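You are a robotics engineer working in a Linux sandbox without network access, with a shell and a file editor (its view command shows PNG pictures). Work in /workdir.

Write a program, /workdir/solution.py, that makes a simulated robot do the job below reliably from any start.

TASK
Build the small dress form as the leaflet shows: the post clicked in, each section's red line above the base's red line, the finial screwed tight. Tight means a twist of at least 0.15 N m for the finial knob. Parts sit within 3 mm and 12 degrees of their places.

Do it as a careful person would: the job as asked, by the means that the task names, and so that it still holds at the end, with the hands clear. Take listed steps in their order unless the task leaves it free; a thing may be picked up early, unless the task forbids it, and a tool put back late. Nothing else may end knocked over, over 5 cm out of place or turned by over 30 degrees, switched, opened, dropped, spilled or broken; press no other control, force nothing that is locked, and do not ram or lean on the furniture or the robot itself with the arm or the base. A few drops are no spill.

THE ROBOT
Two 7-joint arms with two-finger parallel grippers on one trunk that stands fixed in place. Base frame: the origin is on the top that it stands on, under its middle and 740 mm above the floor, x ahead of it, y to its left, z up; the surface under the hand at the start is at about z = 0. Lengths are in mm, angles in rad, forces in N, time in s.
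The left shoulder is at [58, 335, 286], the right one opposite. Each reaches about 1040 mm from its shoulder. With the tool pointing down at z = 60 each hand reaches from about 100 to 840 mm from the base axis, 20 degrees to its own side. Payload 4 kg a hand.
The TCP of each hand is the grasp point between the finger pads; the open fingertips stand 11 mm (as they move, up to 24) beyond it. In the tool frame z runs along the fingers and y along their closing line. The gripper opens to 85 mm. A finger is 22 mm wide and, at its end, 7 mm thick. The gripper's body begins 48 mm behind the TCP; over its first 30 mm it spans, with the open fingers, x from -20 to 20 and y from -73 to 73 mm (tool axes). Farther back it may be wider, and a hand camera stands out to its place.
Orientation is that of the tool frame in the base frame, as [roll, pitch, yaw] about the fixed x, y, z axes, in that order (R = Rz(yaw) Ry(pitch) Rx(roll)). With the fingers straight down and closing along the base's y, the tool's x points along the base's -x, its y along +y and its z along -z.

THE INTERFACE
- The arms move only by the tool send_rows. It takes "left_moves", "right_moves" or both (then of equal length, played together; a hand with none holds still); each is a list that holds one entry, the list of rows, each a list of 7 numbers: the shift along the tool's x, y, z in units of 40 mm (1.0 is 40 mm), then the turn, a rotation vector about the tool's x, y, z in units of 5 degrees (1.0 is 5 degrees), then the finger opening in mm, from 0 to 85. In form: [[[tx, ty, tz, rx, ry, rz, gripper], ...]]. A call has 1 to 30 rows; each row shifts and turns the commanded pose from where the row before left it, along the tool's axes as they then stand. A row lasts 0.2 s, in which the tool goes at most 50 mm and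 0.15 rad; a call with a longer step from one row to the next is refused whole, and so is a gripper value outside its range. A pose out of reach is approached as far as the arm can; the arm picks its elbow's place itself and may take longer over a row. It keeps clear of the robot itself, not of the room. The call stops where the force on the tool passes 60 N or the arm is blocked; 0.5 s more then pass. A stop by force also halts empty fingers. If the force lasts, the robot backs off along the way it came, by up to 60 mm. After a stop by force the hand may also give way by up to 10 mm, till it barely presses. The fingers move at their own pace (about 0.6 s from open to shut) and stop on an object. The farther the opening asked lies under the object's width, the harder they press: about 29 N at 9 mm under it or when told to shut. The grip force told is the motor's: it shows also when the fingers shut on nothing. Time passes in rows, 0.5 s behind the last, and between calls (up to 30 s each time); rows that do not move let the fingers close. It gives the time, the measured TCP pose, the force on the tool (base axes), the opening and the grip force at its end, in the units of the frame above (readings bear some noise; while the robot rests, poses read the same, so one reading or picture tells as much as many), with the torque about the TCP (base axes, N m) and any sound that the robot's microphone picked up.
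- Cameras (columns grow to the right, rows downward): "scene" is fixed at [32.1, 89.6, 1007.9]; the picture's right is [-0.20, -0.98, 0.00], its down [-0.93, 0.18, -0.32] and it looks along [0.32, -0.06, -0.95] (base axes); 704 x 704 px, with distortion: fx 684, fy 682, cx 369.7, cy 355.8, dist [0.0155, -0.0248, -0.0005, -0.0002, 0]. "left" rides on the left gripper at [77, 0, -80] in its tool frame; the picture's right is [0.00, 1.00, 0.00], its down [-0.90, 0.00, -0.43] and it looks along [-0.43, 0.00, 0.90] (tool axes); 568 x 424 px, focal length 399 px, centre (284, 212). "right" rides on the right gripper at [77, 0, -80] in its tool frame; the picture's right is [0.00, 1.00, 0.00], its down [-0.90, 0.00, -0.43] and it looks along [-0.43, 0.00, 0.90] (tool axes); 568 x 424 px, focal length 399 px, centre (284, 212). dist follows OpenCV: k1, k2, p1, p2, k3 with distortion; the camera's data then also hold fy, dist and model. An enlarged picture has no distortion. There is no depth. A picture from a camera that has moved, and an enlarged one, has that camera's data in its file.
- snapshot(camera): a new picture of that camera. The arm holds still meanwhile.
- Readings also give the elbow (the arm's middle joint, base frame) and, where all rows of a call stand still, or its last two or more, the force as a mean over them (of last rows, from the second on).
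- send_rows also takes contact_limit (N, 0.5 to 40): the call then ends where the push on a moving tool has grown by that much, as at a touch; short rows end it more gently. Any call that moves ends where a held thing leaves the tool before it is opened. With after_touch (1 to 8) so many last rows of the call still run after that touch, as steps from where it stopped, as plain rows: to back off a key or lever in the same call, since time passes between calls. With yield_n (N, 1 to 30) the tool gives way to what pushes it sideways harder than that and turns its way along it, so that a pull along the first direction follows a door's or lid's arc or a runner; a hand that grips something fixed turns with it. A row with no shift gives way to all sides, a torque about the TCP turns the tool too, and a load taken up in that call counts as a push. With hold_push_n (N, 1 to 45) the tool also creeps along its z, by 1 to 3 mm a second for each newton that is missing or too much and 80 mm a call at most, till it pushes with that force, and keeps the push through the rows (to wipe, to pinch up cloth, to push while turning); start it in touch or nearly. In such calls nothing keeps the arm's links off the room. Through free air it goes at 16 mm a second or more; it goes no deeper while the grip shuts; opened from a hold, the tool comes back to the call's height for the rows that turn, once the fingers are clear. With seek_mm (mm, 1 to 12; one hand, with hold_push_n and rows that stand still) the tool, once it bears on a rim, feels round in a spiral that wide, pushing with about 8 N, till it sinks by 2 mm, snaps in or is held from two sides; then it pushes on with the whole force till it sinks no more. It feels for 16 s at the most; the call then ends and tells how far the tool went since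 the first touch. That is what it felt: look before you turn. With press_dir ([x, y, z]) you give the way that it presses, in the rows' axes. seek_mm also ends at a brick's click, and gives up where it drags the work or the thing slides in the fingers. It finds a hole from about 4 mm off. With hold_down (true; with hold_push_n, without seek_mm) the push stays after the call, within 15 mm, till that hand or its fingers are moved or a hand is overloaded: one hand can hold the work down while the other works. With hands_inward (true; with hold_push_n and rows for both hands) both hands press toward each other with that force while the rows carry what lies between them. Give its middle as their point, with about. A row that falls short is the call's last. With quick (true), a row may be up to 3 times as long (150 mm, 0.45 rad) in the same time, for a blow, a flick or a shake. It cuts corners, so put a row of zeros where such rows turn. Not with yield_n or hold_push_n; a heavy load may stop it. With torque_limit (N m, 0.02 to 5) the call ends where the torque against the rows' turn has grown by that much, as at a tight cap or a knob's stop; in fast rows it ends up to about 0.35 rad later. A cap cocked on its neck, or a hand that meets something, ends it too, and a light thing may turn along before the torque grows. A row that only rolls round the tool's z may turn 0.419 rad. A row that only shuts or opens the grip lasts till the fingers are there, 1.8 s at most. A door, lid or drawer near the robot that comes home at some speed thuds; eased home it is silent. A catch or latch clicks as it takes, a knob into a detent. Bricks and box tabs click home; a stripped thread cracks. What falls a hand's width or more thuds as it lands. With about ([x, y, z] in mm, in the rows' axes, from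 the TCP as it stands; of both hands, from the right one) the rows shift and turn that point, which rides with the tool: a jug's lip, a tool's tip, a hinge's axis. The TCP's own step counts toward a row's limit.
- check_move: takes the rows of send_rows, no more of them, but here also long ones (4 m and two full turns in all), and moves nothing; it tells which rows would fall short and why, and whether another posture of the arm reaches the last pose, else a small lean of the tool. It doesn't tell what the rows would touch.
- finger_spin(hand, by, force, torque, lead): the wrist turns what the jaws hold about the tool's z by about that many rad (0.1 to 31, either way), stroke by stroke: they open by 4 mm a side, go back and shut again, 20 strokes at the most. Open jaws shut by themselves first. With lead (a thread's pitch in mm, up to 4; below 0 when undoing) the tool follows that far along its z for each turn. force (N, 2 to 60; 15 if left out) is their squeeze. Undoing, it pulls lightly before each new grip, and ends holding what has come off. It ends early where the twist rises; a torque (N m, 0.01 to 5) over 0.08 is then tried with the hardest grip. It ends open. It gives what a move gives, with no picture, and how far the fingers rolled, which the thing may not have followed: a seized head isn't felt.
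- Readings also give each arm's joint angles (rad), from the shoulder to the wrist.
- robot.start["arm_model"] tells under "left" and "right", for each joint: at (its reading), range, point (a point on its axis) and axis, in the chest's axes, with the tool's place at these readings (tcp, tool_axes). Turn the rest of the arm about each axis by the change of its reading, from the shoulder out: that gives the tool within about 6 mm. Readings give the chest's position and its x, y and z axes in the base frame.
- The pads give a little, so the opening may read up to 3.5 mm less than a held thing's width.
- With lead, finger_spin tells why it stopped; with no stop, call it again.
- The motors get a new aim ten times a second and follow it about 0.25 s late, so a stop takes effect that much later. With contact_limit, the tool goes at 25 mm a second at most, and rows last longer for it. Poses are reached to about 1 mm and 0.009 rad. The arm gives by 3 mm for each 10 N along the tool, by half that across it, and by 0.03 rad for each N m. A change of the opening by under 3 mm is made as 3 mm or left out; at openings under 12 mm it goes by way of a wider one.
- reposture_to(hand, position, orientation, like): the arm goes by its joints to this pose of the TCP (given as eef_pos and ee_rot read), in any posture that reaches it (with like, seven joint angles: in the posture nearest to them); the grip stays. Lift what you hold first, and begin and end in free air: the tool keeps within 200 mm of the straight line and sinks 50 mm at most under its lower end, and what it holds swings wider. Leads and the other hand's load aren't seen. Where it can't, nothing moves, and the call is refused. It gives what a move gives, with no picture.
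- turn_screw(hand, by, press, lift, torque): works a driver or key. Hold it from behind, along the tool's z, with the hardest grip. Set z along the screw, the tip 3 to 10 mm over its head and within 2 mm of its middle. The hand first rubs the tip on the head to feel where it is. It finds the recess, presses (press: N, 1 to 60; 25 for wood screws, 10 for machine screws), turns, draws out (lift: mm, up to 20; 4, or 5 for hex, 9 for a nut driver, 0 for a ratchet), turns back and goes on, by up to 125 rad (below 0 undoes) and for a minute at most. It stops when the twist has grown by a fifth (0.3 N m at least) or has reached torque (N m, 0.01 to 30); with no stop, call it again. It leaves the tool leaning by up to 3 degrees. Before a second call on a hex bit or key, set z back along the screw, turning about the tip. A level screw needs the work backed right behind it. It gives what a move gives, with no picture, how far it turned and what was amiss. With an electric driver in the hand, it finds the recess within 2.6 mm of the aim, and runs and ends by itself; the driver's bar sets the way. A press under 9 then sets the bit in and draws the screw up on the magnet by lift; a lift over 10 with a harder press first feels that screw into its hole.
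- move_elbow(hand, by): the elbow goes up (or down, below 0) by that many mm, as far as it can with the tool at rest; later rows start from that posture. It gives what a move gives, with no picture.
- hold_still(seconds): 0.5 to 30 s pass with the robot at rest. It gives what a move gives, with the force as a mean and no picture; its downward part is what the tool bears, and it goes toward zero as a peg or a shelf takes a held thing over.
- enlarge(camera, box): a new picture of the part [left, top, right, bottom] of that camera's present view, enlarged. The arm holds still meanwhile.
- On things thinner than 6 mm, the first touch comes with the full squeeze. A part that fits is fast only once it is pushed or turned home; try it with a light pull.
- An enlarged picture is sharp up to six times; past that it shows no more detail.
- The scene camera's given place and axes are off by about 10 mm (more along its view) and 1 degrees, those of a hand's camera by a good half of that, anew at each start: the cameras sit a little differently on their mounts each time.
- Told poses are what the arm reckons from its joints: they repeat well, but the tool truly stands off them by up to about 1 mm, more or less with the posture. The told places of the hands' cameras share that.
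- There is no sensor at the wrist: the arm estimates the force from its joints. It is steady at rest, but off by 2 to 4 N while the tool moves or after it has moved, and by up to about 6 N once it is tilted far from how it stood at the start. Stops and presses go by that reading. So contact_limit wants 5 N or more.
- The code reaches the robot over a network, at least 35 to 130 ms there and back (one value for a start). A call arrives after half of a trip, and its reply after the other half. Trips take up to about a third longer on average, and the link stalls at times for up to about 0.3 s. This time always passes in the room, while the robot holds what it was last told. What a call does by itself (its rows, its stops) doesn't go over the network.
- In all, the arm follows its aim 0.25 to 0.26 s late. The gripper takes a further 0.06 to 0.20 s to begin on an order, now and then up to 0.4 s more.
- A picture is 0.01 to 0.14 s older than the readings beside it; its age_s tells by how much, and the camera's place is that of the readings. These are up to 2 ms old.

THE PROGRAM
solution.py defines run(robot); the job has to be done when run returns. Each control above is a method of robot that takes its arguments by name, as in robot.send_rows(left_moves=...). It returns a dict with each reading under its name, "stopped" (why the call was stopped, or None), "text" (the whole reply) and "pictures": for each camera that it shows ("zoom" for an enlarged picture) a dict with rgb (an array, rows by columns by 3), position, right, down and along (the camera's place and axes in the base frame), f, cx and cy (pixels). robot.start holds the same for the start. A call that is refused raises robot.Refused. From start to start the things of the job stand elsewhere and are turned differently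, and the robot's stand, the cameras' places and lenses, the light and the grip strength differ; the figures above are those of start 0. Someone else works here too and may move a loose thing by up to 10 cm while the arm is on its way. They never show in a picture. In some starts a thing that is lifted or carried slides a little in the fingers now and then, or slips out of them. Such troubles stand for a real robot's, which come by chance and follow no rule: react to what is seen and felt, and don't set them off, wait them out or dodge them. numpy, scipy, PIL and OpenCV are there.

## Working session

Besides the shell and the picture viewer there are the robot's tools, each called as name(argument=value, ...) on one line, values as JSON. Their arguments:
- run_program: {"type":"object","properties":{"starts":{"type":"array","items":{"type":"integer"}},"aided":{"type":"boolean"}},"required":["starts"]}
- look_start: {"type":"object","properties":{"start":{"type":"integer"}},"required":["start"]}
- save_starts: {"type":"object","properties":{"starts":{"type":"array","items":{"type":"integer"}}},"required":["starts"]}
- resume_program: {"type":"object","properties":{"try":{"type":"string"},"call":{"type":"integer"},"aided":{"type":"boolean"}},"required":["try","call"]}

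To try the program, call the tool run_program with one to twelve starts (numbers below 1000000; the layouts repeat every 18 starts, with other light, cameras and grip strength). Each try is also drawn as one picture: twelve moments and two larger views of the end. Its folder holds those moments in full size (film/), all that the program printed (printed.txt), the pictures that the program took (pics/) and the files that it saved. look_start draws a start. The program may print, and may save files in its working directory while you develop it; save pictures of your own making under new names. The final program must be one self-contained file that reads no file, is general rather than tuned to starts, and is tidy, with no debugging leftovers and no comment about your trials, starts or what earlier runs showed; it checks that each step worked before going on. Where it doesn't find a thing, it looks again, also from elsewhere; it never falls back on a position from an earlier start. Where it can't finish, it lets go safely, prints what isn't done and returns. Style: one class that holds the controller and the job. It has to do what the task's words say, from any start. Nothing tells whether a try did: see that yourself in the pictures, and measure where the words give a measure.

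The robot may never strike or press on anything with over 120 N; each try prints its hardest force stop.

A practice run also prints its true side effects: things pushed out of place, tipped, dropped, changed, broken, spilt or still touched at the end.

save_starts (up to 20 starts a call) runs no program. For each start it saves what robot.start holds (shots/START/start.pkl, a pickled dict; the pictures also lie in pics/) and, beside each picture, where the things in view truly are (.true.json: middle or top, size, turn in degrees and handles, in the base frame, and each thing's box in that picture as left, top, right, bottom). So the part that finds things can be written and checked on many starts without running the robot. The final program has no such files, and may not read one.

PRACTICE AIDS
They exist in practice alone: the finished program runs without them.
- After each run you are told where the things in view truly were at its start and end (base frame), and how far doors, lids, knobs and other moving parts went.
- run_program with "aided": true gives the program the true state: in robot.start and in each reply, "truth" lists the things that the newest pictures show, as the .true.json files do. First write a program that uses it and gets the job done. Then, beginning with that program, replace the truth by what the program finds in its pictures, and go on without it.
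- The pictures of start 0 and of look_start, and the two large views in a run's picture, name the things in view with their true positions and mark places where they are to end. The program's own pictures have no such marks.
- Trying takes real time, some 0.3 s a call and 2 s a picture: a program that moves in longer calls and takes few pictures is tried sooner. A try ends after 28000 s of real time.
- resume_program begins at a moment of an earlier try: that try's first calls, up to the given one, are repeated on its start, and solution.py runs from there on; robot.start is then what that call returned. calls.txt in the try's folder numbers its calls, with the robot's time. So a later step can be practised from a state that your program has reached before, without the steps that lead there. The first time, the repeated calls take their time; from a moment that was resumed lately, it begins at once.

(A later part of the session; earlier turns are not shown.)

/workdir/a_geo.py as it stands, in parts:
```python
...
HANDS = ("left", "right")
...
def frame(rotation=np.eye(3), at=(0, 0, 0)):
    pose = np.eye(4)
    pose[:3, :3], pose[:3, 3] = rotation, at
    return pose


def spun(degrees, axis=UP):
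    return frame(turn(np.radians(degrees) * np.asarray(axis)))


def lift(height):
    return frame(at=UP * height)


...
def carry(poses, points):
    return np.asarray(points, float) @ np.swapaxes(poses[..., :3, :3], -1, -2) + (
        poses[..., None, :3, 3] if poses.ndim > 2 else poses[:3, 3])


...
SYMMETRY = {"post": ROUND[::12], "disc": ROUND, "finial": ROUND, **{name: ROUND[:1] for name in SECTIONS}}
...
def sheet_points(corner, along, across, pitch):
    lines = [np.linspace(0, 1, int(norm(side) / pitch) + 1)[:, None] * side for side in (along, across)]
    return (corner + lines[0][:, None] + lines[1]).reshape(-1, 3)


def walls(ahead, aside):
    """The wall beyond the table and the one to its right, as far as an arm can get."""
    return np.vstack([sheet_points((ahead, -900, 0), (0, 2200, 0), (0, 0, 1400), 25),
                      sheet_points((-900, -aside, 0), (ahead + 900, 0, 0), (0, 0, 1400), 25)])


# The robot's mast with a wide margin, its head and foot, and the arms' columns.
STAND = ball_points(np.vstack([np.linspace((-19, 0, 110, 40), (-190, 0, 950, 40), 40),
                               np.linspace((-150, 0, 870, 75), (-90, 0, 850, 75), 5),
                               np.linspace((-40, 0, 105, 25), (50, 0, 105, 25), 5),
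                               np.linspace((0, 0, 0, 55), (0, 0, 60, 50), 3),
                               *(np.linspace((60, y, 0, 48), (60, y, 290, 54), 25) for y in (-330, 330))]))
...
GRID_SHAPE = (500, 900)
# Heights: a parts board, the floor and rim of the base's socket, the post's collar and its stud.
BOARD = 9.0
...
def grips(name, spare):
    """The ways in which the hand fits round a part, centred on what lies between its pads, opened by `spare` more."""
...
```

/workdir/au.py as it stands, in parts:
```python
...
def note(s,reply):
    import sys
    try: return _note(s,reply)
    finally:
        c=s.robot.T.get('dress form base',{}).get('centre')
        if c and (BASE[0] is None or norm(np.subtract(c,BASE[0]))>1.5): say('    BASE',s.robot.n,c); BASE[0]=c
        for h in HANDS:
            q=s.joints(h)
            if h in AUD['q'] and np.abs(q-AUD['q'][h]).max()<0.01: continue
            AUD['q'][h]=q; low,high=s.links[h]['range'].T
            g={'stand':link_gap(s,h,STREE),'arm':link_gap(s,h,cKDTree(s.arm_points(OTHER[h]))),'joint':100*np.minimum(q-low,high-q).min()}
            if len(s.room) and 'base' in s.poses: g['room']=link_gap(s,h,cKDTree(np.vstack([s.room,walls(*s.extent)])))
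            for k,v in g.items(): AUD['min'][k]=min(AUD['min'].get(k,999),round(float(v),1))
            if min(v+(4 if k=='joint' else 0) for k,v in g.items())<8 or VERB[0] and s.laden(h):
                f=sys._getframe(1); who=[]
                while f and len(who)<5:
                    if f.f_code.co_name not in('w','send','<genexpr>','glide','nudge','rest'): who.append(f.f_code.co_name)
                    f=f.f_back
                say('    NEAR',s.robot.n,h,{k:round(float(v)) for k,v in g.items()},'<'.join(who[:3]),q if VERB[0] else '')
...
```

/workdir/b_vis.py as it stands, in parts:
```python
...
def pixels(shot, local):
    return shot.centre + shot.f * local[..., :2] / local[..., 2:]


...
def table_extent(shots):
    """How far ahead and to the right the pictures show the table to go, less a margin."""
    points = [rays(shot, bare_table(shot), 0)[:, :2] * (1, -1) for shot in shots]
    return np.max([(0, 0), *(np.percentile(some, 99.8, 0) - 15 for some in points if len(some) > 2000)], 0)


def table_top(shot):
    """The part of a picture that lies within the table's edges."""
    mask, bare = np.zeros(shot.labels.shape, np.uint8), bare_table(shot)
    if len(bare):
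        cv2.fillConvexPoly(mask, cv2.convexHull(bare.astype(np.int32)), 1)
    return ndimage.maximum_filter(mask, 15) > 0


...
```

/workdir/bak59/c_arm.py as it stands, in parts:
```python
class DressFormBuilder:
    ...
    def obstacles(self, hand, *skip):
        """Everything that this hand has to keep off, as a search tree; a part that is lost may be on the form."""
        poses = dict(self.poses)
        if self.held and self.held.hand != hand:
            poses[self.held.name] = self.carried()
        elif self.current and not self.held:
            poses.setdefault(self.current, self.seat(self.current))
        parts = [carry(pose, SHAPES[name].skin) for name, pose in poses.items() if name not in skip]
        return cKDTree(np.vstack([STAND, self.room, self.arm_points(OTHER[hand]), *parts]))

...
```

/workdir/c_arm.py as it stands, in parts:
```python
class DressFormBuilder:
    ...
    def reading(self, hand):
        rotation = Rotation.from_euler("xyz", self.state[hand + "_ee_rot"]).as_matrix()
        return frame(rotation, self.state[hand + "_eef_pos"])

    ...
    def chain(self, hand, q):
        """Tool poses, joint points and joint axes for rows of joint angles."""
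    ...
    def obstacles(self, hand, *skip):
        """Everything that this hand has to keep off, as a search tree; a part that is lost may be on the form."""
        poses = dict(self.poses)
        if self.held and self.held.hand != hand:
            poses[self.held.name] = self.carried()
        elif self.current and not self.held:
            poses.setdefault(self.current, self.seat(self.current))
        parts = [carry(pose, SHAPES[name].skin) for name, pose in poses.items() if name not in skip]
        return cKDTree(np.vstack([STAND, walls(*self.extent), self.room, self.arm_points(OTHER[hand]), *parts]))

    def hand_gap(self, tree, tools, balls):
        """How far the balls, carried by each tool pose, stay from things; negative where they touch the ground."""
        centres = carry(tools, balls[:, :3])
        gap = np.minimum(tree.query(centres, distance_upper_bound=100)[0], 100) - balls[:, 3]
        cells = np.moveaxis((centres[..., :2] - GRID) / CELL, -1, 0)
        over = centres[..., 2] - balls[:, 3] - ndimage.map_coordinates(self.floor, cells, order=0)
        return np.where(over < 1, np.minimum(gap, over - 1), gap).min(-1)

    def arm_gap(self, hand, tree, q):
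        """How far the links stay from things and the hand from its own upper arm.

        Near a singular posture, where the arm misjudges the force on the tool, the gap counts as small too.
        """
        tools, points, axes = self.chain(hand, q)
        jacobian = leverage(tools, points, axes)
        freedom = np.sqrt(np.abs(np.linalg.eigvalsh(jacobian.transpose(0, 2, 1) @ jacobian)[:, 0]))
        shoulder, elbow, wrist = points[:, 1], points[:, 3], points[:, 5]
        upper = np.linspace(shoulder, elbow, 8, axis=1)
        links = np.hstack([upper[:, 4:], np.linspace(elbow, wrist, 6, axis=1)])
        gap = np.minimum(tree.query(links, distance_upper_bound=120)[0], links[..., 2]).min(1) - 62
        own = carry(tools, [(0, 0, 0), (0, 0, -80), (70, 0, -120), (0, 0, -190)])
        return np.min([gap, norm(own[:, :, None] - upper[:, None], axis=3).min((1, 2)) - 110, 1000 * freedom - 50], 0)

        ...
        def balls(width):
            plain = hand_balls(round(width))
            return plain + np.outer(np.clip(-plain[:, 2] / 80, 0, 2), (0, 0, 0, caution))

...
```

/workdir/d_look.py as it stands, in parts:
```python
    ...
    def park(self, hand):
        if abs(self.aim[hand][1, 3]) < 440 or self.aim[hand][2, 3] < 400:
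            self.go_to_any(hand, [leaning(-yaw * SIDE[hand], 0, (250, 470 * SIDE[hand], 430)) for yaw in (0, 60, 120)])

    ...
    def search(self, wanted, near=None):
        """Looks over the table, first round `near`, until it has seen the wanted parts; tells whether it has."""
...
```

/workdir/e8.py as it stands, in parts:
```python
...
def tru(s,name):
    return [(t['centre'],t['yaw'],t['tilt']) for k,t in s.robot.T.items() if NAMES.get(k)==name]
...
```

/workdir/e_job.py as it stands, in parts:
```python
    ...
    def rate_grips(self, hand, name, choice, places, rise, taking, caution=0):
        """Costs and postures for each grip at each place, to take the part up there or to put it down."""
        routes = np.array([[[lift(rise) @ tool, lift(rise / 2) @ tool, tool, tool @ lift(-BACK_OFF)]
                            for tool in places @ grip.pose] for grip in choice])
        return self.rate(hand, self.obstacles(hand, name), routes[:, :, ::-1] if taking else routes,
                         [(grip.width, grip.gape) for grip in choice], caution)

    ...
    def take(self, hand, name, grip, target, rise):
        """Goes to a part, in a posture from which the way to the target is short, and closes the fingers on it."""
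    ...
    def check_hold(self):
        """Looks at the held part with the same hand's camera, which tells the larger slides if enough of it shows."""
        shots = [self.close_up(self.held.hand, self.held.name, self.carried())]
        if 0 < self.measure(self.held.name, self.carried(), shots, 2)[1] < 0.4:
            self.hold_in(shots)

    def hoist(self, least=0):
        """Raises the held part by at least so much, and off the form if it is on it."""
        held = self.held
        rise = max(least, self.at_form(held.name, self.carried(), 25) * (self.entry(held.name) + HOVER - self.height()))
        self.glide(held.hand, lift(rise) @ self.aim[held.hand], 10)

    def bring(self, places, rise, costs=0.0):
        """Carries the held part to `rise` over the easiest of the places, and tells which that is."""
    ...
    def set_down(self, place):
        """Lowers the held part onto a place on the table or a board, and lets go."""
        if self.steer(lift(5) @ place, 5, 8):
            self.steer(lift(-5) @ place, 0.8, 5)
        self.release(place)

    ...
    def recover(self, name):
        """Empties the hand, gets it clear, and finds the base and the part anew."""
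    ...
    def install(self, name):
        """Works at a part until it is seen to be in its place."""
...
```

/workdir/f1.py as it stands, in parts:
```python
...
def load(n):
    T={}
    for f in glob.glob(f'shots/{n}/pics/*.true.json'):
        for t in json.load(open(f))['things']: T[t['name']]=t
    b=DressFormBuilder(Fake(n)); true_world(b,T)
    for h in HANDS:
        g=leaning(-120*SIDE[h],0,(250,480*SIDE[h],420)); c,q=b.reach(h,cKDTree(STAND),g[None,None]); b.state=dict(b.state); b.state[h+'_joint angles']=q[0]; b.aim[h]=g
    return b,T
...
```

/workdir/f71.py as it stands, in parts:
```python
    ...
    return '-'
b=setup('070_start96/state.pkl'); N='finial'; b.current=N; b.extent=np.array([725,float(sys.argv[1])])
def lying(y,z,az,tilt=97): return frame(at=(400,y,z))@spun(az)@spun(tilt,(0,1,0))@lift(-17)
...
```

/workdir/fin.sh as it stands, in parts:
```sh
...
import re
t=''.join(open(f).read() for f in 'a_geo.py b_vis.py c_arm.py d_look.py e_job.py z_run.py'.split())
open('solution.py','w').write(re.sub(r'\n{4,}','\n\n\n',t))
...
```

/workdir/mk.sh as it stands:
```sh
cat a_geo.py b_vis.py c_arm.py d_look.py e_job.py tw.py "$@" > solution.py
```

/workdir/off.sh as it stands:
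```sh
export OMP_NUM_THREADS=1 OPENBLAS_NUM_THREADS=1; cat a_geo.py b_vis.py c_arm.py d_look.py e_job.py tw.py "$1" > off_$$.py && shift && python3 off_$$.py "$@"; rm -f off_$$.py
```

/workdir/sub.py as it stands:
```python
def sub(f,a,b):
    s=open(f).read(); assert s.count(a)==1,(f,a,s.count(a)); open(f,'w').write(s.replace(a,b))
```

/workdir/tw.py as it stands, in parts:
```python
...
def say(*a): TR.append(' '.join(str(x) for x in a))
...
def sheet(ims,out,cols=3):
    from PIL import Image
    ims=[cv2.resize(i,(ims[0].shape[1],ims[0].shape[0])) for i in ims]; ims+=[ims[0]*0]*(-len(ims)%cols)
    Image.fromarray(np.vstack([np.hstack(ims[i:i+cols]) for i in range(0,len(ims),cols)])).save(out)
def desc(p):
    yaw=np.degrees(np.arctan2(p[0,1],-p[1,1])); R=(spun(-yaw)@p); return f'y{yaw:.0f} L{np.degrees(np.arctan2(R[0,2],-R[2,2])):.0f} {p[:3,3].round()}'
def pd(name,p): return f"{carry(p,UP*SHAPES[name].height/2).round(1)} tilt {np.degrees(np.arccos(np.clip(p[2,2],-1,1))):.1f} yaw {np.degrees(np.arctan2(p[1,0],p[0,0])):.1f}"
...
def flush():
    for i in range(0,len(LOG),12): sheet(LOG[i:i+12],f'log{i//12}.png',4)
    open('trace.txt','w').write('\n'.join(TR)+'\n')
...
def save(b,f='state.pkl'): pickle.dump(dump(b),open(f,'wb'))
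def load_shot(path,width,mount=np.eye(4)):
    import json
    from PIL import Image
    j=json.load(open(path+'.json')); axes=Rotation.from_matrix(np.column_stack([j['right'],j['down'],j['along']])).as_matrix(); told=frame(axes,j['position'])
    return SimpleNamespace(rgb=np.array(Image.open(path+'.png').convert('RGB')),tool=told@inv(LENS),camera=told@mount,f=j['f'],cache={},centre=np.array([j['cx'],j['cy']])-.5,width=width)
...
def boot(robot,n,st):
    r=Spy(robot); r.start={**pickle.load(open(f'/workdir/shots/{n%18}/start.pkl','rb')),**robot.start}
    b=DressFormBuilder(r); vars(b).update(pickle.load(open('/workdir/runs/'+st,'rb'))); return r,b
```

View /workdir/v/corner.png

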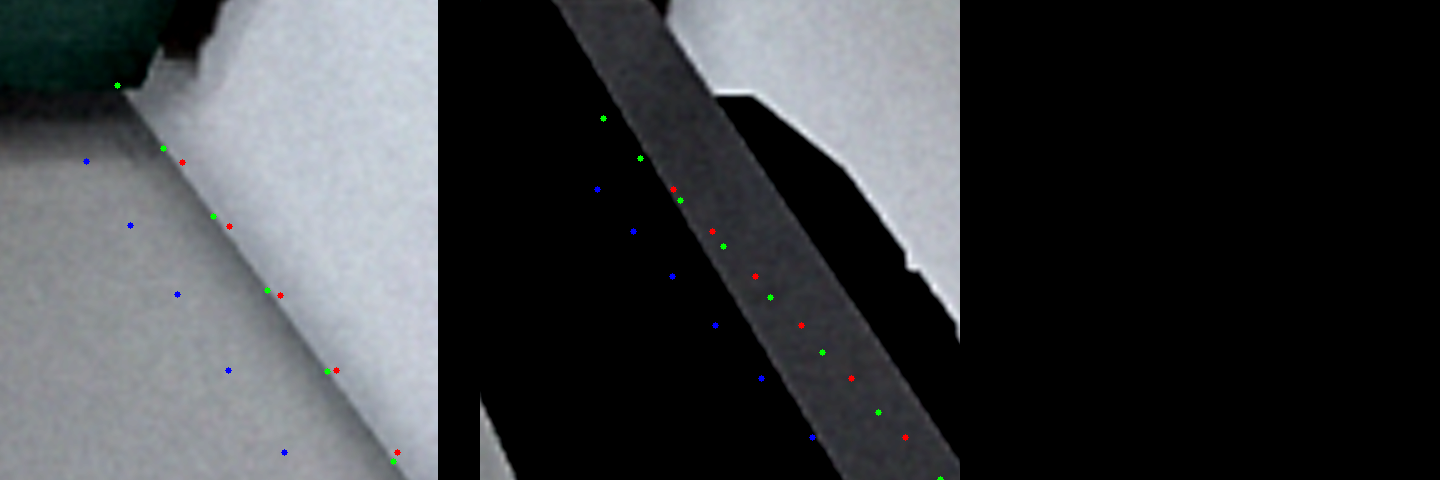

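```bash
cd /workdir && cat > ed14.py <<'E'
from sub import sub
sub('a_geo.py','''def walls(ahead, aside):
    """The wall beyond the table and the one to its right, as far as an arm can get."""
    return np.vstack([sheet_points((ahead, -900, 0), (0, 2200, 0), (0, 0, 1400), 25),
                      sheet_points((-900, -aside, 0), (ahead + 900, 0, 0), (0, 0, 1400), 25)])


''','')
sub('a_geo.py','''# Heights: a parts board,''','''# How far the walls, ahead and to the right, stand off the table at least.
WALL_GAP = (5, 13)
# Heights: a parts board,''')
sub('b_vis.py','''to go, less a margin."""''','''to go."""''')
sub('b_vis.py','99.8, 0) - 15 for','99.8, 0) for')
sub('b_vis.py','maximum_filter(mask, 15)','maximum_filter(mask, 21)')
sub('c_arm.py','[STAND, walls(*self.extent), self.room,','[STAND, self.room,')
sub('c_arm.py','''    def hand_gap(self, tree, tools, balls):''','''    def clearance(self, tree, points, most):
        """How far each point is from the things in `tree` and from the walls, up to `most`."""
        walls = (self.extent + WALL_GAP - points[..., :2] * (1, -1)).min(-1)
        return np.minimum(tree.query(points, distance_upper_bound=most)[0], np.minimum(walls, most))

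    def hand_gap(self, tree, tools, balls):''')
sub('c_arm.py','np.minimum(tree.query(centres, distance_upper_bound=100)[0], 100) - balls[:, 3]','self.clearance(tree, centres, 100) - balls[:, 3]')
sub('c_arm.py','np.minimum(tree.query(links, distance_upper_bound=120)[0], links[..., 2])','np.minimum(self.clearance(tree, links, 180), links[..., 2])')
sub('au.py',"np.vstack([s.room,walls(*s.extent)])))","s.room)); g['wall']=(s.extent+WALL_GAP-np.linspace(*s.chain(h,q[None])[1][0][[3,5]],8)[:,:2]*(1,-1)).min()-62")
E
python3 ed14.py && sed -i 's/clearance(tree, links, 180)/clearance(tree, links, 120)/' c_arm.py && grep -n "extent" *_geo.py b_vis.py c_arm.py d_look.py e_job.py && sh fin.sh && sed -i 's/b.extent=np.array(\[725,/b.extent=np.array([730,/' f71.py && (sh off.sh f71.py 623 > o71_a.txt 2>&1 & sh off.sh f71.py 616 > o71_b.txt 2>&1; wait; cat o71_a.txt o71_b.txt)
```

```text
b_vis.py:230:def table_extent(shots):
c_arm.py:21:        self.extent = np.array([570.0, 600.0])
c_arm.py:90:        walls = (self.extent + WALL_GAP - points[..., :2] * (1, -1)).min(-1)
d_look.py:48:        self.extent = np.maximum(table_extent(shots), (self.room[:, 0].mean() + 120, 600))
d_look.py:52:        """Adds what the pictures show of the table's extent, of the boards and of the cloth that lies about."""
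d_look.py:53:        self.extent = np.maximum(self.extent, table_extent(shots))
d_look.py:111:        self.extent = np.maximum(self.extent, table_extent(wide))
unused method __init__
unused run
1744 lines; widths Counter({110: 139, 100: 108, 120: 10})
wall 623 finial y -590 0:2 30:9 60:12 90:12 120:8 150:2 180:2 210:8 240:8 270:7 300:6 330:4
wall 623 finial y -610 0:2 30:1' 60:8 90:10 120:2 150:2 180:2 210:1 240:3 270:5 300:1 330:2
wall 623 finial y -620 0:2 30:- 60:1' 90:8 120:- 150:- 180:2 210:- 240:1 270:3 300:1 330:-
wall 623 finial y -636 0:- 180:-
wall 623 disc ['-590:4', '-610:2', '-620:2']
wall 616 finial y -590 0:2 30:4 60:12 90:11 120:6 150:2 180:2 210:3 240:6 270:6 300:4 330:2
wall 616 finial y -610 0:2 30:- 60:3 90:9 120:2' 150:- 180:2 210:- 240:1 270:5 300:1 330:-
wall 616 finial y -620 0:- 30:- 60:- 90:3 120:- 150:- 180:- 210:- 240:- 270:1 300:- 330:-
wall 616 finial y -636 0:- 180:-
wall 616 disc ['-590:4', '-610:2', '-620:-']
```

```bash
cd /workdir && n=$(grep -n "install disc" runs/070_start93/trace.txt | head -1 | cut -d: -f1); tail -n +$n runs/070_start93/trace.txt | grep -v "    fit\|NEAR\|-> " | cut -c1-170 | head -90; echo; grep -n -B12 -A3 "BASE 322" runs/070_start103/trace.txt | cut -c1-170
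```

```text
[518 t1104] install disc
  plan left y0 L0 [ 0.  0. 26.] w 32.0 50 None
[521 t1114] take left disc . . 40.19999999999999
    jaws 0 31.1 25.7
[538 t1148] bring . 40.19999999999999 .
    carry len 357 chord 295 z [ 94. 300.] max 303 joints 6.0
[545 t1162] line_up
    way right 12 2 5 0.5
    steer True [218.95 -94.53 274.  ] [0. 0. 0.] [-3.0, 0.8, 1.8]
    way right 12 2 5 1.3
    steer True [219.07 -94.39 274.  ] [0. 0. 0.] [-3.3, 1.7, 0.9]
    steer True [219.07 -94.39 257.  ] [0. 0. 0.] [-2.1, 1.0, 0.9]
[573 t1234] thread
    steer True [219.07 -94.39 235.8 ] [0. 0. 0.] [-2.6, -0.4, 2.2]
    release [219.07 -94.39 230.8 ] [-4.1, -1.6, 6.2]
[577 t1242] locate disc
TRUE disc [([221.0, -95.0, 239.0], 164.0, 0)] want [219.1 -94.4 238.8] tilt 0.0 yaw 166.1
[584 t1261] install finial
  plan right y0 L-125 [14. -0. 15.] w 26.7 45 [ 188.8 -434.6   22.5] tilt 82.0 yaw -120.0
[587 t1270] take right finial . . 60
    jaws 0 26.9 25.5
[602 t1316] bring . 60
    carry len 40 chord 13 z [97. 96.] max 104 joints 2.1
[608 t1324] set_down .
    steer True [ 180.39 -449.19   25.09] [ 0.  0. -0.] [1.5, -0.3, 0.5]
     ! 610 1329.8 send_rows ['stopped in row 11 (right hand): contact']
     ! 612 1332.8 send_rows ['stopped in row 7 (right hand): contact']
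    steer False [ 180.39 -449.19   15.09] [0.  0.  4.9] [2.7, 0.3, 1.7]
    release [ 180.39 -449.19   19.97] [2.7, 0.3, 1.7]
[614 t1336] search ['finial'] [ 180. -449.   20.]
[614 t1336] survey [ 260. -420.] 0 ['finial']
    rec finial 3 0.84 [ 186.2 -434.5   23.5] tilt 79.7 yaw -28.4
  plan left y0 L45 [-13.   0.  30.] w 26.7 45 [ 364. -436.   17.] tilt 0.0 yaw -45.0
[627 t1359] take left finial . . 60
    way left 6 0 5 0.2
    jaws 0 26.9 25.7
[645 t1411] bring . 60
    carry len 187 chord 160 z [98. 90.] max 103 joints 8.3
    way left 12 1 5 0.2
     ! 647 1414.0 send_rows ['stopped in row 2 (left hand): the held thing left the tool; the commanded pose is now the measured one']
PRINT finial: it slipped out of the fingers; trying again
[647 t1414] recover finial
[656 t1434] locate finial
[658 t1442] search ['finial'] [ 191. -447.   90.]
[658 t1442] survey [ 260. -420.] 0 ['finial']
    rec finial 3 0.83 [ 232.3 -368.3   23.6] tilt 93.5 yaw 158.5
  plan right y0 L55 [-14.   0.  27.] w 26.7 45 [ 364. -388.   17.] tilt 0.0 yaw 120.0
[670 t1462] take right finial . . 60
PRINT finial: it is no longer where it was; trying again
[680 t1503] recover finial
[687 t1518] locate finial
[690 t1525] search ['finial'] [ 239. -353.   24.]
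[690 t1525] survey [ 260. -353.] 0 ['finial']
    rec finial 3 0.83 [ 248.7 -321.5   23.3] tilt 93.4 yaw 167.4
  plan left y0 L-125 [15. -0. 10.] w 26.7 45 [ 220.8 -309.4   22.5] tilt 82.0 yaw 120.0
[702 t1549] take left finial . . 60
    jaws 0 26.9 26.4
[720 t1606] bring . 60
    carry len 198 chord 40 z [97. 95.] max 109 joints 7.3
[731 t1629] set_down .
     ! 732 1630.1 send_rows ['stopped in row 4 (left hand): the held thing left the tool; the commanded pose is now the measured one']
PRINT finial: it slipped out of the fingers; trying again
[732 t1630] recover finial
[743 t1659] locate finial
[746 t1670] search ['finial'] [ 212. -294.   65.]
[746 t1670] survey [ 260. -294.] 0 ['finial']
    rec finial 3 0.81 [ 219.2 -316.9   23.8] tilt 79.3 yaw -148.5
  plan right y0 L45 [-13.   0.  30.] w 26.7 45 [ 204. -308.   26.] tilt 0.0 yaw 135.0
[759 t1690] take right finial . . 60
    jaws 0 26.9 26.4
[775 t1734] bring . 60
    carry len 37 chord 14 z [98. 99.] max 99 joints 4.7
[787 t1754] set_down .
    steer True [ 204. -308.   14.] [0. 0. 0.] [1.8, -1.5, 3.8]
     ! 789 1759.8 send_rows ['stopped in row 12 (right hand): contact']
     ! 791 1762.5 send_rows ['stopped in row 6 (right hand): contact']
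    steer False [ 204. -308.    4.] [-0.   0.   4.4] [2.5, -1.6, 4.6]
    release [ 204.  -308.     8.4] [2.5, -1.6, 4.6]
  plan left y0 L0 [ 0.  0. 28.] w 26.7 45 None
[795 t1772] take left finial . . 30.200000000000017
    jaws 0 26.2 25.9
[813 t1824] bring . 30.200000000000017 .
    carry len 557 chord 296 z [ 97. 302.] max 363 joints 11.8
[836 t1859] line_up
    way right 12 0 5 0.3
    steer True [219.76 -95.05 274.  ] [0. 0. 0.] [-2.1, 0.9, 0.1]
    steer True [219.76 -95.05 257.  ] [0. 0. 0.] [-1.0, -0.6, 0.4]
[850 t1895] screw
     ! 851 1898.2 send_rows ['stopped in row 12 (left hand): contact']
     ! 853 1901.5 send_rows ['stopped in row 8 (left hand): contact']

123-    steer False [255.    12.09 103.8 ] [  0.    0.  114.9] [-0.3, 3.5, -7.1]
124-     ! 314 674.4 send_rows ['the left tool went since the first touch: [-0.1, 0.3, -7.1]']
125-    press (8,) {'seek_mm': 3} [255.06  10.84 211.33] 112.5 [1.5, 3.2, 1.8]
126-     ! 315 675.5 send_rows ['stopped in row 3 (left hand): contact']
127-     ! 317 677.6 send_rows ['stopped in row 4 (left hand): contact']
128-    steer False [255.06  10.84 103.8 ] [  0.    0.  107.9] [2.7, 3.9, -6.4]
129-     ! 318 694.8 send_rows ['the left tool went since the first touch: [0.2, 1.0, -6.8]']
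130-    press (8,) {'seek_mm': 3} [255.26  12.5  204.84] 106.0 [4.2, 2.0, 4.8]
131-     ! 319 696.0 send_rows ['stopped in row 3 (left hand): contact']
132-     ! 321 698.3 send_rows ['stopped in row 4 (left hand): contact']
133-    steer False [255.26  12.5  103.8 ] [ 0.   0.  99.5] [0.8, 2.5, -14.6]
134-     ! 322 711.5 send_rows ['the left tool went since the first touch: [0.8, 1.3, -8.7]', 'stopped in row 3 (left hand): it sank and bears again, or is held from two 
135:    BASE 322 [254.0, 14.0, 14.0]
136-    press (8,) {'seek_mm': 3} [255.1   14.3  194.22] 95.4 [2.2, 4.0, -7.9]
137-     ! 323 713.2 send_rows ['stopped in row 6 (left hand): contact']
138-     ! 325 716.4 send_rows ['stopped in row 9 (left hand): contact']
```

```bash
cd /workdir && ls runs/070_start93/pics | grep -c true; cat > f74.py <<'E'
import glob
s=pickle.load(open('/workdir/runs/070_start93/state.pkl','rb'))
fs=sorted(glob.glob('/workdir/runs/070_start93/pics/*_right.png'),key=lambda f:int(f.split('/')[-1].split('_')[0]))
xy=np.dstack([*np.meshgrid(np.arange(80,400,1.),np.arange(-540,-180,1.),indexing='ij'),np.full((320,360),9.)]); ims=[]
for f in fs:
    sh=load_shot(f[:-4],85,s['mounts']['right'])
    if sh.camera[2,3]<560 or abs(sh.camera[1,3]+350)>130: continue
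    uv=pixels(sh,carry(inv(sh.camera),xy)).astype(np.float32); im=cv2.remap(sh.rgb,uv[...,0],uv[...,1],cv2.INTER_LINEAR)[::-1,::-1].copy()
    cv2.putText(im,f.split('/')[-1],(3,15),0,.5,(255,255,0),1); cv2.drawMarker(im,(int(-181+345),int(399-230)),(255,0,0),0,400,1); ims.append(im)
sheet(ims[:8],'v/b93.png',4)
E
sh off.sh f74.py; sed -n '670,681p' runs/070_start93/calls.txt | tr '\n' ';'; grep -A8 "^\[670 " runs/070_start93/trace.txt | cut -c1-170
```

```text
0
670 1461.6 s reposture_to;671 1492.6 s send_rows;672 1495.1 s reposture_to;673 1497.5 s reposture_to;674 1498.5 s send_rows;675 1498.6 s enlarge;676 1499.8 s send_rows;677 1500.0 s enlarge;678 1501.1 s send_rows;679 1503.3 s send_rows;680 1503.5 s enlarge;681 1504.3 s send_rows;[670 t1462] take right finial . . 60
    fit 82 approach finial 2 0.86 [-0.18  0.62 -0.57 -0.28 -0.6  -0.  ] [ 233.1 -368.    22.8] tilt 92.9 yaw 133.6
    fit 83 approach finial 1 0.11 [ 0.51 -0.27  0.27 -0.82  1.03  0.01] [ 232.7 -368.1   22.3] tilt 94.0 yaw 126.4
PRINT finial: it is no longer where it was; trying again
[680 t1503] recover finial
    fit 84 recover base 2 0.64 [ 2.04  0.7   0.82 -0.01 -0.01  0.04] [219.8 -94.9  14.8] tilt 0.0 yaw 166.0
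[687 t1518] locate finial
   -> locate False
[690 t1525] search ['finial'] [ 239. -353.   24.]
```

View /workdir/v/b93.png

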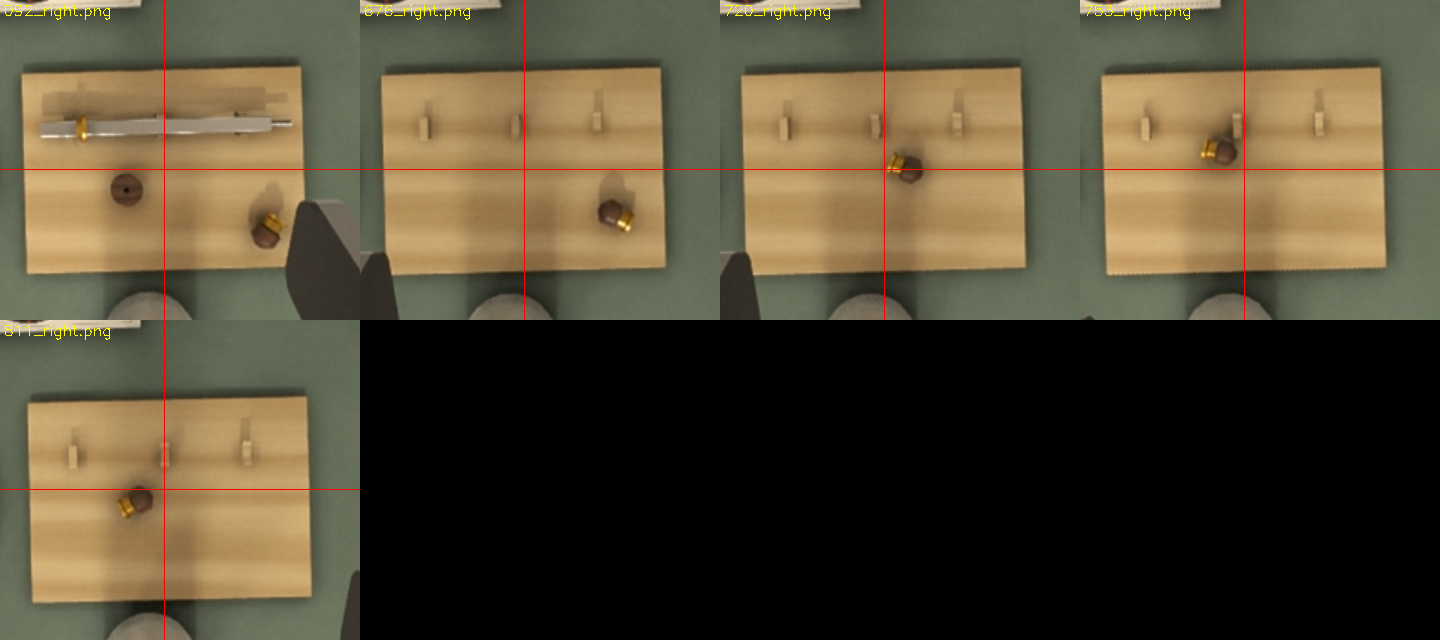

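```bash
cd /workdir && cat > p7.py <<'E'
def run(robot):
    import traceback
    r,b=boot(robot,96,'070_start96/state_finial.pkl'); b.extent=b.extent+15
    b.aim={h:b.reading(h) for h in HANDS}; b.opening={h:(85.0 if b.state[h+'_width']>40 else 0.0) for h in HANDS}
    t0=time.process_time(); N='finial'
    try:
        b.poses.pop(N); b.last_seen=frame(at=(355,-224,79)); b.busy='left' if robot.start['time_s']<1170 else 'right'
        b.install(N); say('DONE',b.built,b.extent)
        for h in HANDS: b.park(h)
    except Exception: say(traceback.format_exc())
    finally: say('END calls',r.n,'t',r.t,'cpu',round(time.process_time()-t0),b.built,AUD['min']); save(b); flush()
E
sh mk.sh e8.py au.py p7.py
```

```text
(no output)
```

resume_program(try="070_start96", call=560, aided=true)

```text
start 96: the program ran to its end; ended at 1859 s after 208 calls; force stops 0; side effects: none; picture: runs/071_start96/film.png
truly, at the start (base frame, mm): dress form base middle [370.0, 59.0, 14.0], turned -98.0 degrees; hip section middle [304.0, 314.0, 32.0], turned -101.0 degrees; waist section middle [402.0, 251.0, 32.0], turned 24.0 degrees; bust section middle [210.0, 267.0, 26.0], turned -114.0 degrees; shoulder section middle [462.0, 372.0, 31.0], turned 4.0 degrees; neck disc middle [452.0, -65.0, 12.0], turned -66.0 degrees; form post middle [411.0, -199.0, 27.0], turned 9.0 degrees; finial knob middle [289.0, -325.0, 22.0], turned 85.0 degrees; dress form leaflet middle [609.0, 70.0, 133.0], turned -87.0 degrees; post parts board middle [366.0, -206.0, 14.0], turned -81.0 degrees; torso parts board middle [340.0, 298.0, 5.0], turned -90.0 degrees; blue sample shorts middle [349.0, 593.0, 31.0], its own corners (two of the hem, then the upper outer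 ends) [[308.0, 553.0, 1.0], [435.0, 581.0, 2.0], [399.0, 630.0, 2.0], [264.0, 640.0, 1.0]], the middle of its top edge [353.0, 701.0, 4.0], 23% lying open
truly, at the end (base frame, mm): dress form base middle [370.0, 59.0, 14.0], turned -98.0 degrees; hip section middle [371.0, 59.0, 77.0], turned -100.0 degrees; waist section middle [370.0, 59.0, 122.0], turned -100.0 degrees; bust section middle [367.0, 60.0, 165.0], turned -100.0 degrees; shoulder section middle [369.0, 60.0, 210.0], turned -100.0 degrees; neck disc middle [369.0, 60.0, 239.0], turned -16.0 degrees; form post middle [370.0, 59.0, 132.0], turned 80.0 degrees; finial knob middle [370.0, 59.0, 261.0], turned -137.0 degrees; blue sample shorts middle [349.0, 593.0, 31.0], its own corners (two of the hem, then the upper outer ends) [[308.0, 553.0, 1.0], [435.0, 581.0, 2.0], [399.0, 630.0, 2.0], [264.0, 640.0, 1.0]], the middle of its top edge [353.0, 701.0, 4.0], 23% lying open
```

```bash
cd /workdir && grep -v "    fit\|-> \|carry\|steer" runs/071_start96/trace.txt | cut -c1-175 | head -80
```

```text
[0 t0] install finial
[0 t0] recover finial
    BASE 1 [370.0, 59.0, 14.0]
[8 t1182] locate finial
[10 t1189] search ['finial'] [ 355. -224.   79.]
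[10 t1189] survey [ 355. -224.] 0 ['finial']
    rec finial 3 0.82 [ 409.  -366.5   13.7] tilt 94.0 yaw -3.2
  plan right y0 L65 [-15.   0.  25.] w 26.7 45 [ 348. -196.   26.] tilt 0.0 yaw -60.0
[22 t1211] take right finial . . 60
    jaws 0 26.8 37.5
[38 t1256] bring . 60
[47 t1271] set_down .
     ! 49 1276.6 send_rows ['stopped in row 12 (right hand): contact']
     ! 51 1279.6 send_rows ['stopped in row 8 (right hand): contact']
    release [ 348.   -196.      7.92] [1.7, -2.6, 1.8]
  plan left y0 L0 [ 0.  0. 28.] w 26.7 45 None
[56 t1294] take left finial . . 30.19999999999999
    jaws 0 26.5 37.6
[73 t1337] bring . 30.19999999999999 .
     ! 78 1349.0 send_rows ['heard: thud', 'stopped in row 5 (left hand): the held thing left the tool; the commanded pose is now the measured one']
PRINT finial: it slipped out of the fingers; trying again
[78 t1349] recover finial
     ! 80 1352.2 send_rows ['left hand out of reach, approached as far as the arm can: row 6 (row 6: joint 6 at its end (1 is at the shoulder); short by 11.0 mm and 0.0 rad)']
    NEAR 80 left {'stand': 149, 'arm': 22, 'joint': -2, 'room': 404, 'wall': 251} withdraw<recover<install 
[86 t1366] locate finial
[89 t1374] search ['finial'] [ 412. -181.  180.]
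[89 t1374] survey [ 412. -181.] 0 ['finial']
    rec finial 3 0.8 [454.7  36.1  13.8] tilt 78.9 yaw 165.1
  plan left y0 L65 [-17.   0.  29.] w 26.7 45 [316. 188.  26.] tilt 0.0 yaw -120.0
[104 t1406] take left finial . . 60
    jaws 0 26.5 37.6
[120 t1454] bring . 60
    way left 12 2 4 6.8
[133 t1480] set_down .
     ! 135 1485.4 send_rows ['stopped in row 10 (left hand): contact']
     ! 137 1488.3 send_rows ['stopped in row 8 (left hand): contact']
    release [316.   188.     9.38] [-0.4, -2.9, -1.1]
  plan right y0 L0 [ 0.  0. 28.] w 26.7 45 None
[141 t1498] take right finial . . 30.19999999999999
    jaws 0 26.5 37.3
[158 t1550] bring . 30.19999999999999 .
[168 t1566] line_up
[190 t1623] screw
     ! 191 1625.7 send_rows ['stopped in row 9 (right hand): contact']
     ! 193 1629.0 send_rows ['stopped in row 9 (right hand): contact']
[193 t1629] spin right 25 0.21
     ! 194 1693.8 finger_spin ['fingers rolled: 15.359', 'strokes: 6']
    NEAR 194 right {'stand': 125, 'arm': 268, 'joint': -1, 'room': 366, 'wall': 302} spin<screw<mount 
[194 t1694] spin right 25 0.21
     ! 195 1755.3 finger_spin ['fingers rolled: 12.566', 'strokes: 5']
    NEAR 195 right {'stand': 124, 'arm': 269, 'joint': -1, 'room': 365, 'wall': 302} spin<screw<mount 
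[195 t1755] spin right 25 0.21
     ! 196 1820.8 finger_spin ['fingers rolled: 10.228', 'strokes: 6', 'stopped: the twist at the wrist rose to the torque asked for']
[196 t1821] spin right 3 0.3
     ! 197 1832.6 finger_spin ['fingers rolled: 0.035', 'strokes: 2', 'stopped: the twist at the wrist rose to the torque asked for']
    release [363.59  57.42 244.84] [1.6, 0.3, 0.4]
[199 t1835] locate finial
TRUE finial [([370.0, 59.0, 261.0], -137.0, 0)] want [369.6  58.8 260.8] tilt 0.0 yaw -98.2
DONE ['post', 'hip', 'waist', 'bust', 'shoulder', 'disc', 'finial'] [729.84 621.71]
END calls 208 t 1859.1 cpu 164 ['post', 'hip', 'waist', 'bust', 'shoulder', 'disc', 'finial'] {'stand': 46.9, 'arm': 21.6, 'joint': -1.9, 'room': 59.1, 'wall': 13.8}
```

resume_program(try="070_start96", call=579, aided=true)

```text
start 96: the program ran to its end; ended at 1794 s after 167 calls; force stops 0; side effects: none; picture: runs/072_start96/film.png
truly, at the start (base frame, mm): dress form base middle [370.0, 59.0, 14.0], turned -98.0 degrees; hip section middle [304.0, 314.0, 32.0], turned -101.0 degrees; waist section middle [402.0, 251.0, 32.0], turned 24.0 degrees; bust section middle [210.0, 267.0, 26.0], turned -114.0 degrees; shoulder section middle [462.0, 372.0, 31.0], turned 4.0 degrees; neck disc middle [452.0, -65.0, 12.0], turned -66.0 degrees; form post middle [411.0, -199.0, 27.0], turned 9.0 degrees; finial knob middle [289.0, -325.0, 22.0], turned 85.0 degrees; dress form leaflet middle [609.0, 70.0, 133.0], turned -87.0 degrees; post parts board middle [366.0, -206.0, 14.0], turned -81.0 degrees; torso parts board middle [340.0, 298.0, 5.0], turned -90.0 degrees; blue sample shorts middle [349.0, 593.0, 31.0], its own corners (two of the hem, then the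 upper outer ends) [[308.0, 553.0, 1.0], [435.0, 581.0, 2.0], [399.0, 630.0, 2.0], [264.0, 640.0, 1.0]], the middle of its top edge [353.0, 701.0, 4.0], 23% lying open
truly, at the end (base frame, mm): dress form base middle [370.0, 59.0, 14.0], turned -98.0 degrees; hip section middle [371.0, 59.0, 77.0], turned -100.0 degrees; waist section middle [369.0, 59.0, 122.0], turned -100.0 degrees; bust section middle [367.0, 60.0, 165.0], turned -100.0 degrees; shoulder section middle [369.0, 60.0, 210.0], turned -101.0 degrees; neck disc middle [369.0, 60.0, 239.0], turned -16.0 degrees; form post middle [370.0, 59.0, 132.0], turned 80.0 degrees; finial knob middle [370.0, 59.0, 261.0], turned 148.0 degrees
```

```bash
cd /workdir && grep -v "    fit\|-> \|carry\|steer" runs/072_start96/trace.txt | cut -c1-175 | head -70
```

```text
[0 t0] install finial
[0 t0] recover finial
    BASE 1 [370.0, 59.0, 14.0]
[8 t1224] locate finial
[11 t1233] search ['finial'] [ 355. -224.   79.]
[11 t1233] survey [ 355. -224.] 0 ['finial']
    rec finial 3 0.82 [ 409.1 -366.8   13.2] tilt 94.3 yaw -4.7
  plan right y0 L65 [-15.   0.  25.] w 26.7 45 [ 348. -196.   26.] tilt 0.0 yaw -60.0
[23 t1255] take right finial . . 60
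    jaws 0 26.8 37.9
[39 t1299] bring . 60
     ! 41 1303.2 send_rows ['stopped in row 6 (right hand): the held thing left the tool; the commanded pose is now the measured one']
PRINT finial: it slipped out of the fingers; trying again
[41 t1303] recover finial
[48 t1318] locate finial
[51 t1326] search ['finial'] [ 388. -297.   64.]
[51 t1326] survey [ 388. -297.] 0 ['finial']
    rec finial 3 0.79 [ 359.6 -332.6   22.9] tilt 92.9 yaw 145.8
  plan right y0 L55 [-14.   0.  27.] w 26.7 45 [ 332. -228.   26.] tilt 0.0 yaw 105.0
[65 t1356] take right finial . . 60
    NEAR 69 right {'stand': 392, 'arm': 622, 'joint': 23, 'room': 378, 'wall': 8} stereo<approach<take 
    jaws 0 26.8 37.8
[81 t1402] bring . 60
     ! 82 1405.0 send_rows ['stopped in row 4 (right hand): the held thing left the tool; the commanded pose is now the measured one']
PRINT finial: it slipped out of the fingers; trying again
[82 t1405] recover finial
[91 t1425] locate finial
[94 t1432] search ['finial'] [ 356. -305.   81.]
[94 t1432] survey [ 356. -305.] 0 ['finial']
    way right 12 0 5 0.1
    rec finial 2 0.8 [ 282.4 -533.2   21.1] tilt 1.4 yaw -54.9
  plan right y0 L0 [ 0.  0. 28.] w 26.7 45 None
[106 t1457] take right finial . . 30.19999999999999
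    jaws 0 26.5 38.4
[122 t1505] bring . 30.19999999999999 .
    way right 12 11 4 3.5
[137 t1533] line_up
[149 t1565] screw
     ! 150 1567.5 send_rows ['stopped in row 8 (right hand): contact']
     ! 152 1571.4 send_rows ['stopped in row 8 (right hand): contact']
[152 t1571] spin right 25 0.21
     ! 153 1639.0 finger_spin ['fingers rolled: 17.104', 'strokes: 6']
    NEAR 153 right {'stand': 145, 'arm': 286, 'joint': -1, 'room': 367, 'wall': 303} spin<screw<mount 
[153 t1639] spin right 25 0.21
     ! 154 1699.9 finger_spin ['fingers rolled: 12.566', 'strokes: 5']
    NEAR 154 right {'stand': 145, 'arm': 286, 'joint': 0, 'room': 366, 'wall': 303} spin<screw<mount 
[154 t1700] spin right 25 0.21
     ! 155 1753.4 finger_spin ['fingers rolled: 8.308', 'strokes: 5', 'stopped: the twist at the wrist rose to the torque asked for']
[155 t1753] spin right 3 0.3
     ! 156 1765.4 finger_spin ['fingers rolled: 0.192', 'strokes: 2', 'stopped: the twist at the wrist rose to the torque asked for']
    release [369.72  59.11 245.35] [2.0, 0.0, 1.7]
[158 t1768] locate finial
TRUE finial [([370.0, 59.0, 261.0], 148.0, 0)] want [369.7  59.2 260.8] tilt 0.0 yaw -98.7
DONE ['post', 'hip', 'waist', 'bust', 'shoulder', 'disc', 'finial'] [729.12 623.32]
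END calls 167 t 1793.8 cpu 119 ['post', 'hip', 'waist', 'bust', 'shoulder', 'disc', 'finial'] {'stand': 109.3, 'arm': 155.9, 'joint': -0.7, 'room': 229.0, 'wall': 7.8}
```

```bash
cd /workdir && cat > p8.py <<'E'
def print(*a): say('PRINT',*a)
def lying(x,y,az): return frame(at=(x,y,13))@spun(az)@spun(84,(0,1,0))@lift(-17)
def shift_to(b,N,target):
    for h in HANDS: b.park(h)
    ch=grips(N,18)+grips(N,9)
    c=sum(b.rate_grips('right',N,ch,p@SYMMETRY[N],60,t)[0].min((1,2)) for p,t in ((b.poses[N],True),(target,False)))
    if not np.isfinite(c).any(): say('STAGE none'); return False
    g=ch[int(np.argmin(c+[x.cost for x in ch]))]; say('STAGE grip',desc(g.pose),round(g.width),round(g.gape),'from',pd(N,b.poses[N]))
    b.take('right',N,g,target,60); b.hoist(60); b.check_hold(); p=b.bring(target@SYMMETRY[N],60); b.check_hold(); b.set_down(p)
    b.park('right'); b.last_seen=b.poses.pop(N); ok=b.search([N],b.last_seen[:3,3]); say('STAGED',ok,tru(b,N)); return True
def run(robot):
    import traceback
    r,b=boot(robot,96,'070_start96/state_finial.pkl'); b.extent=b.extent+15
    b.aim={h:b.reading(h) for h in HANDS}; b.opening={h:(85.0 if b.state[h+'_width']>40 else 0.0) for h in HANDS}
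    t0=time.process_time(); N=b.current='finial'
    try:
        b.poses.pop(N); b.last_seen=frame(at=(355,-224,79)); b.busy='right'; b.recover(N)
        for x,az in ((440,0),(380,120),(460,60),(400,210),(440,300)):
            for _ in range(2):
                try:
                    if shift_to(b,N,lying(x,-608,az)): break
                    shift_to(b,N,lying(400,-450,az))
                except Mishap as m: say('PRINT staging',m); b.recover(N)
        b.install(N); say('DONE',b.built,b.extent)
        for h in HANDS: b.park(h)
    except Exception: say(traceback.format_exc())
    finally: say('END calls',r.n,'t',r.t,'cpu',round(time.process_time()-t0),b.built,AUD['min']); save(b); flush()
E
sh mk.sh e8.py au.py p8.py
```

```text
(no output)
```

resume_program(try="070_start96", call=579, aided=true)

```text
start 96: the program ran to its end; ended at 2568 s after 578 calls; force stops 0; side effects: none; picture: runs/073_start96/film.png
truly, at the start (base frame, mm): dress form base middle [370.0, 59.0, 14.0], turned -98.0 degrees; hip section middle [304.0, 314.0, 32.0], turned -101.0 degrees; waist section middle [402.0, 251.0, 32.0], turned 24.0 degrees; bust section middle [210.0, 267.0, 26.0], turned -114.0 degrees; shoulder section middle [462.0, 372.0, 31.0], turned 4.0 degrees; neck disc middle [452.0, -65.0, 12.0], turned -66.0 degrees; form post middle [411.0, -199.0, 27.0], turned 9.0 degrees; finial knob middle [289.0, -325.0, 22.0], turned 85.0 degrees; dress form leaflet middle [609.0, 70.0, 133.0], turned -87.0 degrees; post parts board middle [366.0, -206.0, 14.0], turned -81.0 degrees; torso parts board middle [340.0, 298.0, 5.0], turned -90.0 degrees; blue sample shorts middle [349.0, 593.0, 31.0], its own corners (two of the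 hem, then the upper outer ends) [[308.0, 553.0, 1.0], [435.0, 581.0, 2.0], [399.0, 630.0, 2.0], [264.0, 640.0, 1.0]], the middle of its top edge [353.0, 701.0, 4.0], 23% lying open
truly, at the end (base frame, mm): dress form base middle [370.0, 59.0, 14.0], turned -98.0 degrees; hip section middle [371.0, 59.0, 77.0], turned -101.0 degrees; waist section middle [370.0, 59.0, 122.0], turned -101.0 degrees; bust section middle [367.0, 60.0, 165.0], turned -101.0 degrees; shoulder section middle [369.0, 60.0, 210.0], turned -101.0 degrees; neck disc middle [369.0, 60.0, 239.0], turned -17.0 degrees; form post middle [370.0, 59.0, 132.0], turned 79.0 degrees; finial knob middle [370.0, 59.0, 261.0], turned 142.0 degrees; blue sample shorts middle [349.0, 593.0, 31.0], its own corners (two of the hem, then the upper outer ends) [[308.0, 553.0, 1.0], [435.0, 581.0, 2.0], [399.0, 630.0, 2.0], [264.0, 640.0, 1.0]], the middle of its top edge [353.0, 701.0, 4.0], 23% lying open
```

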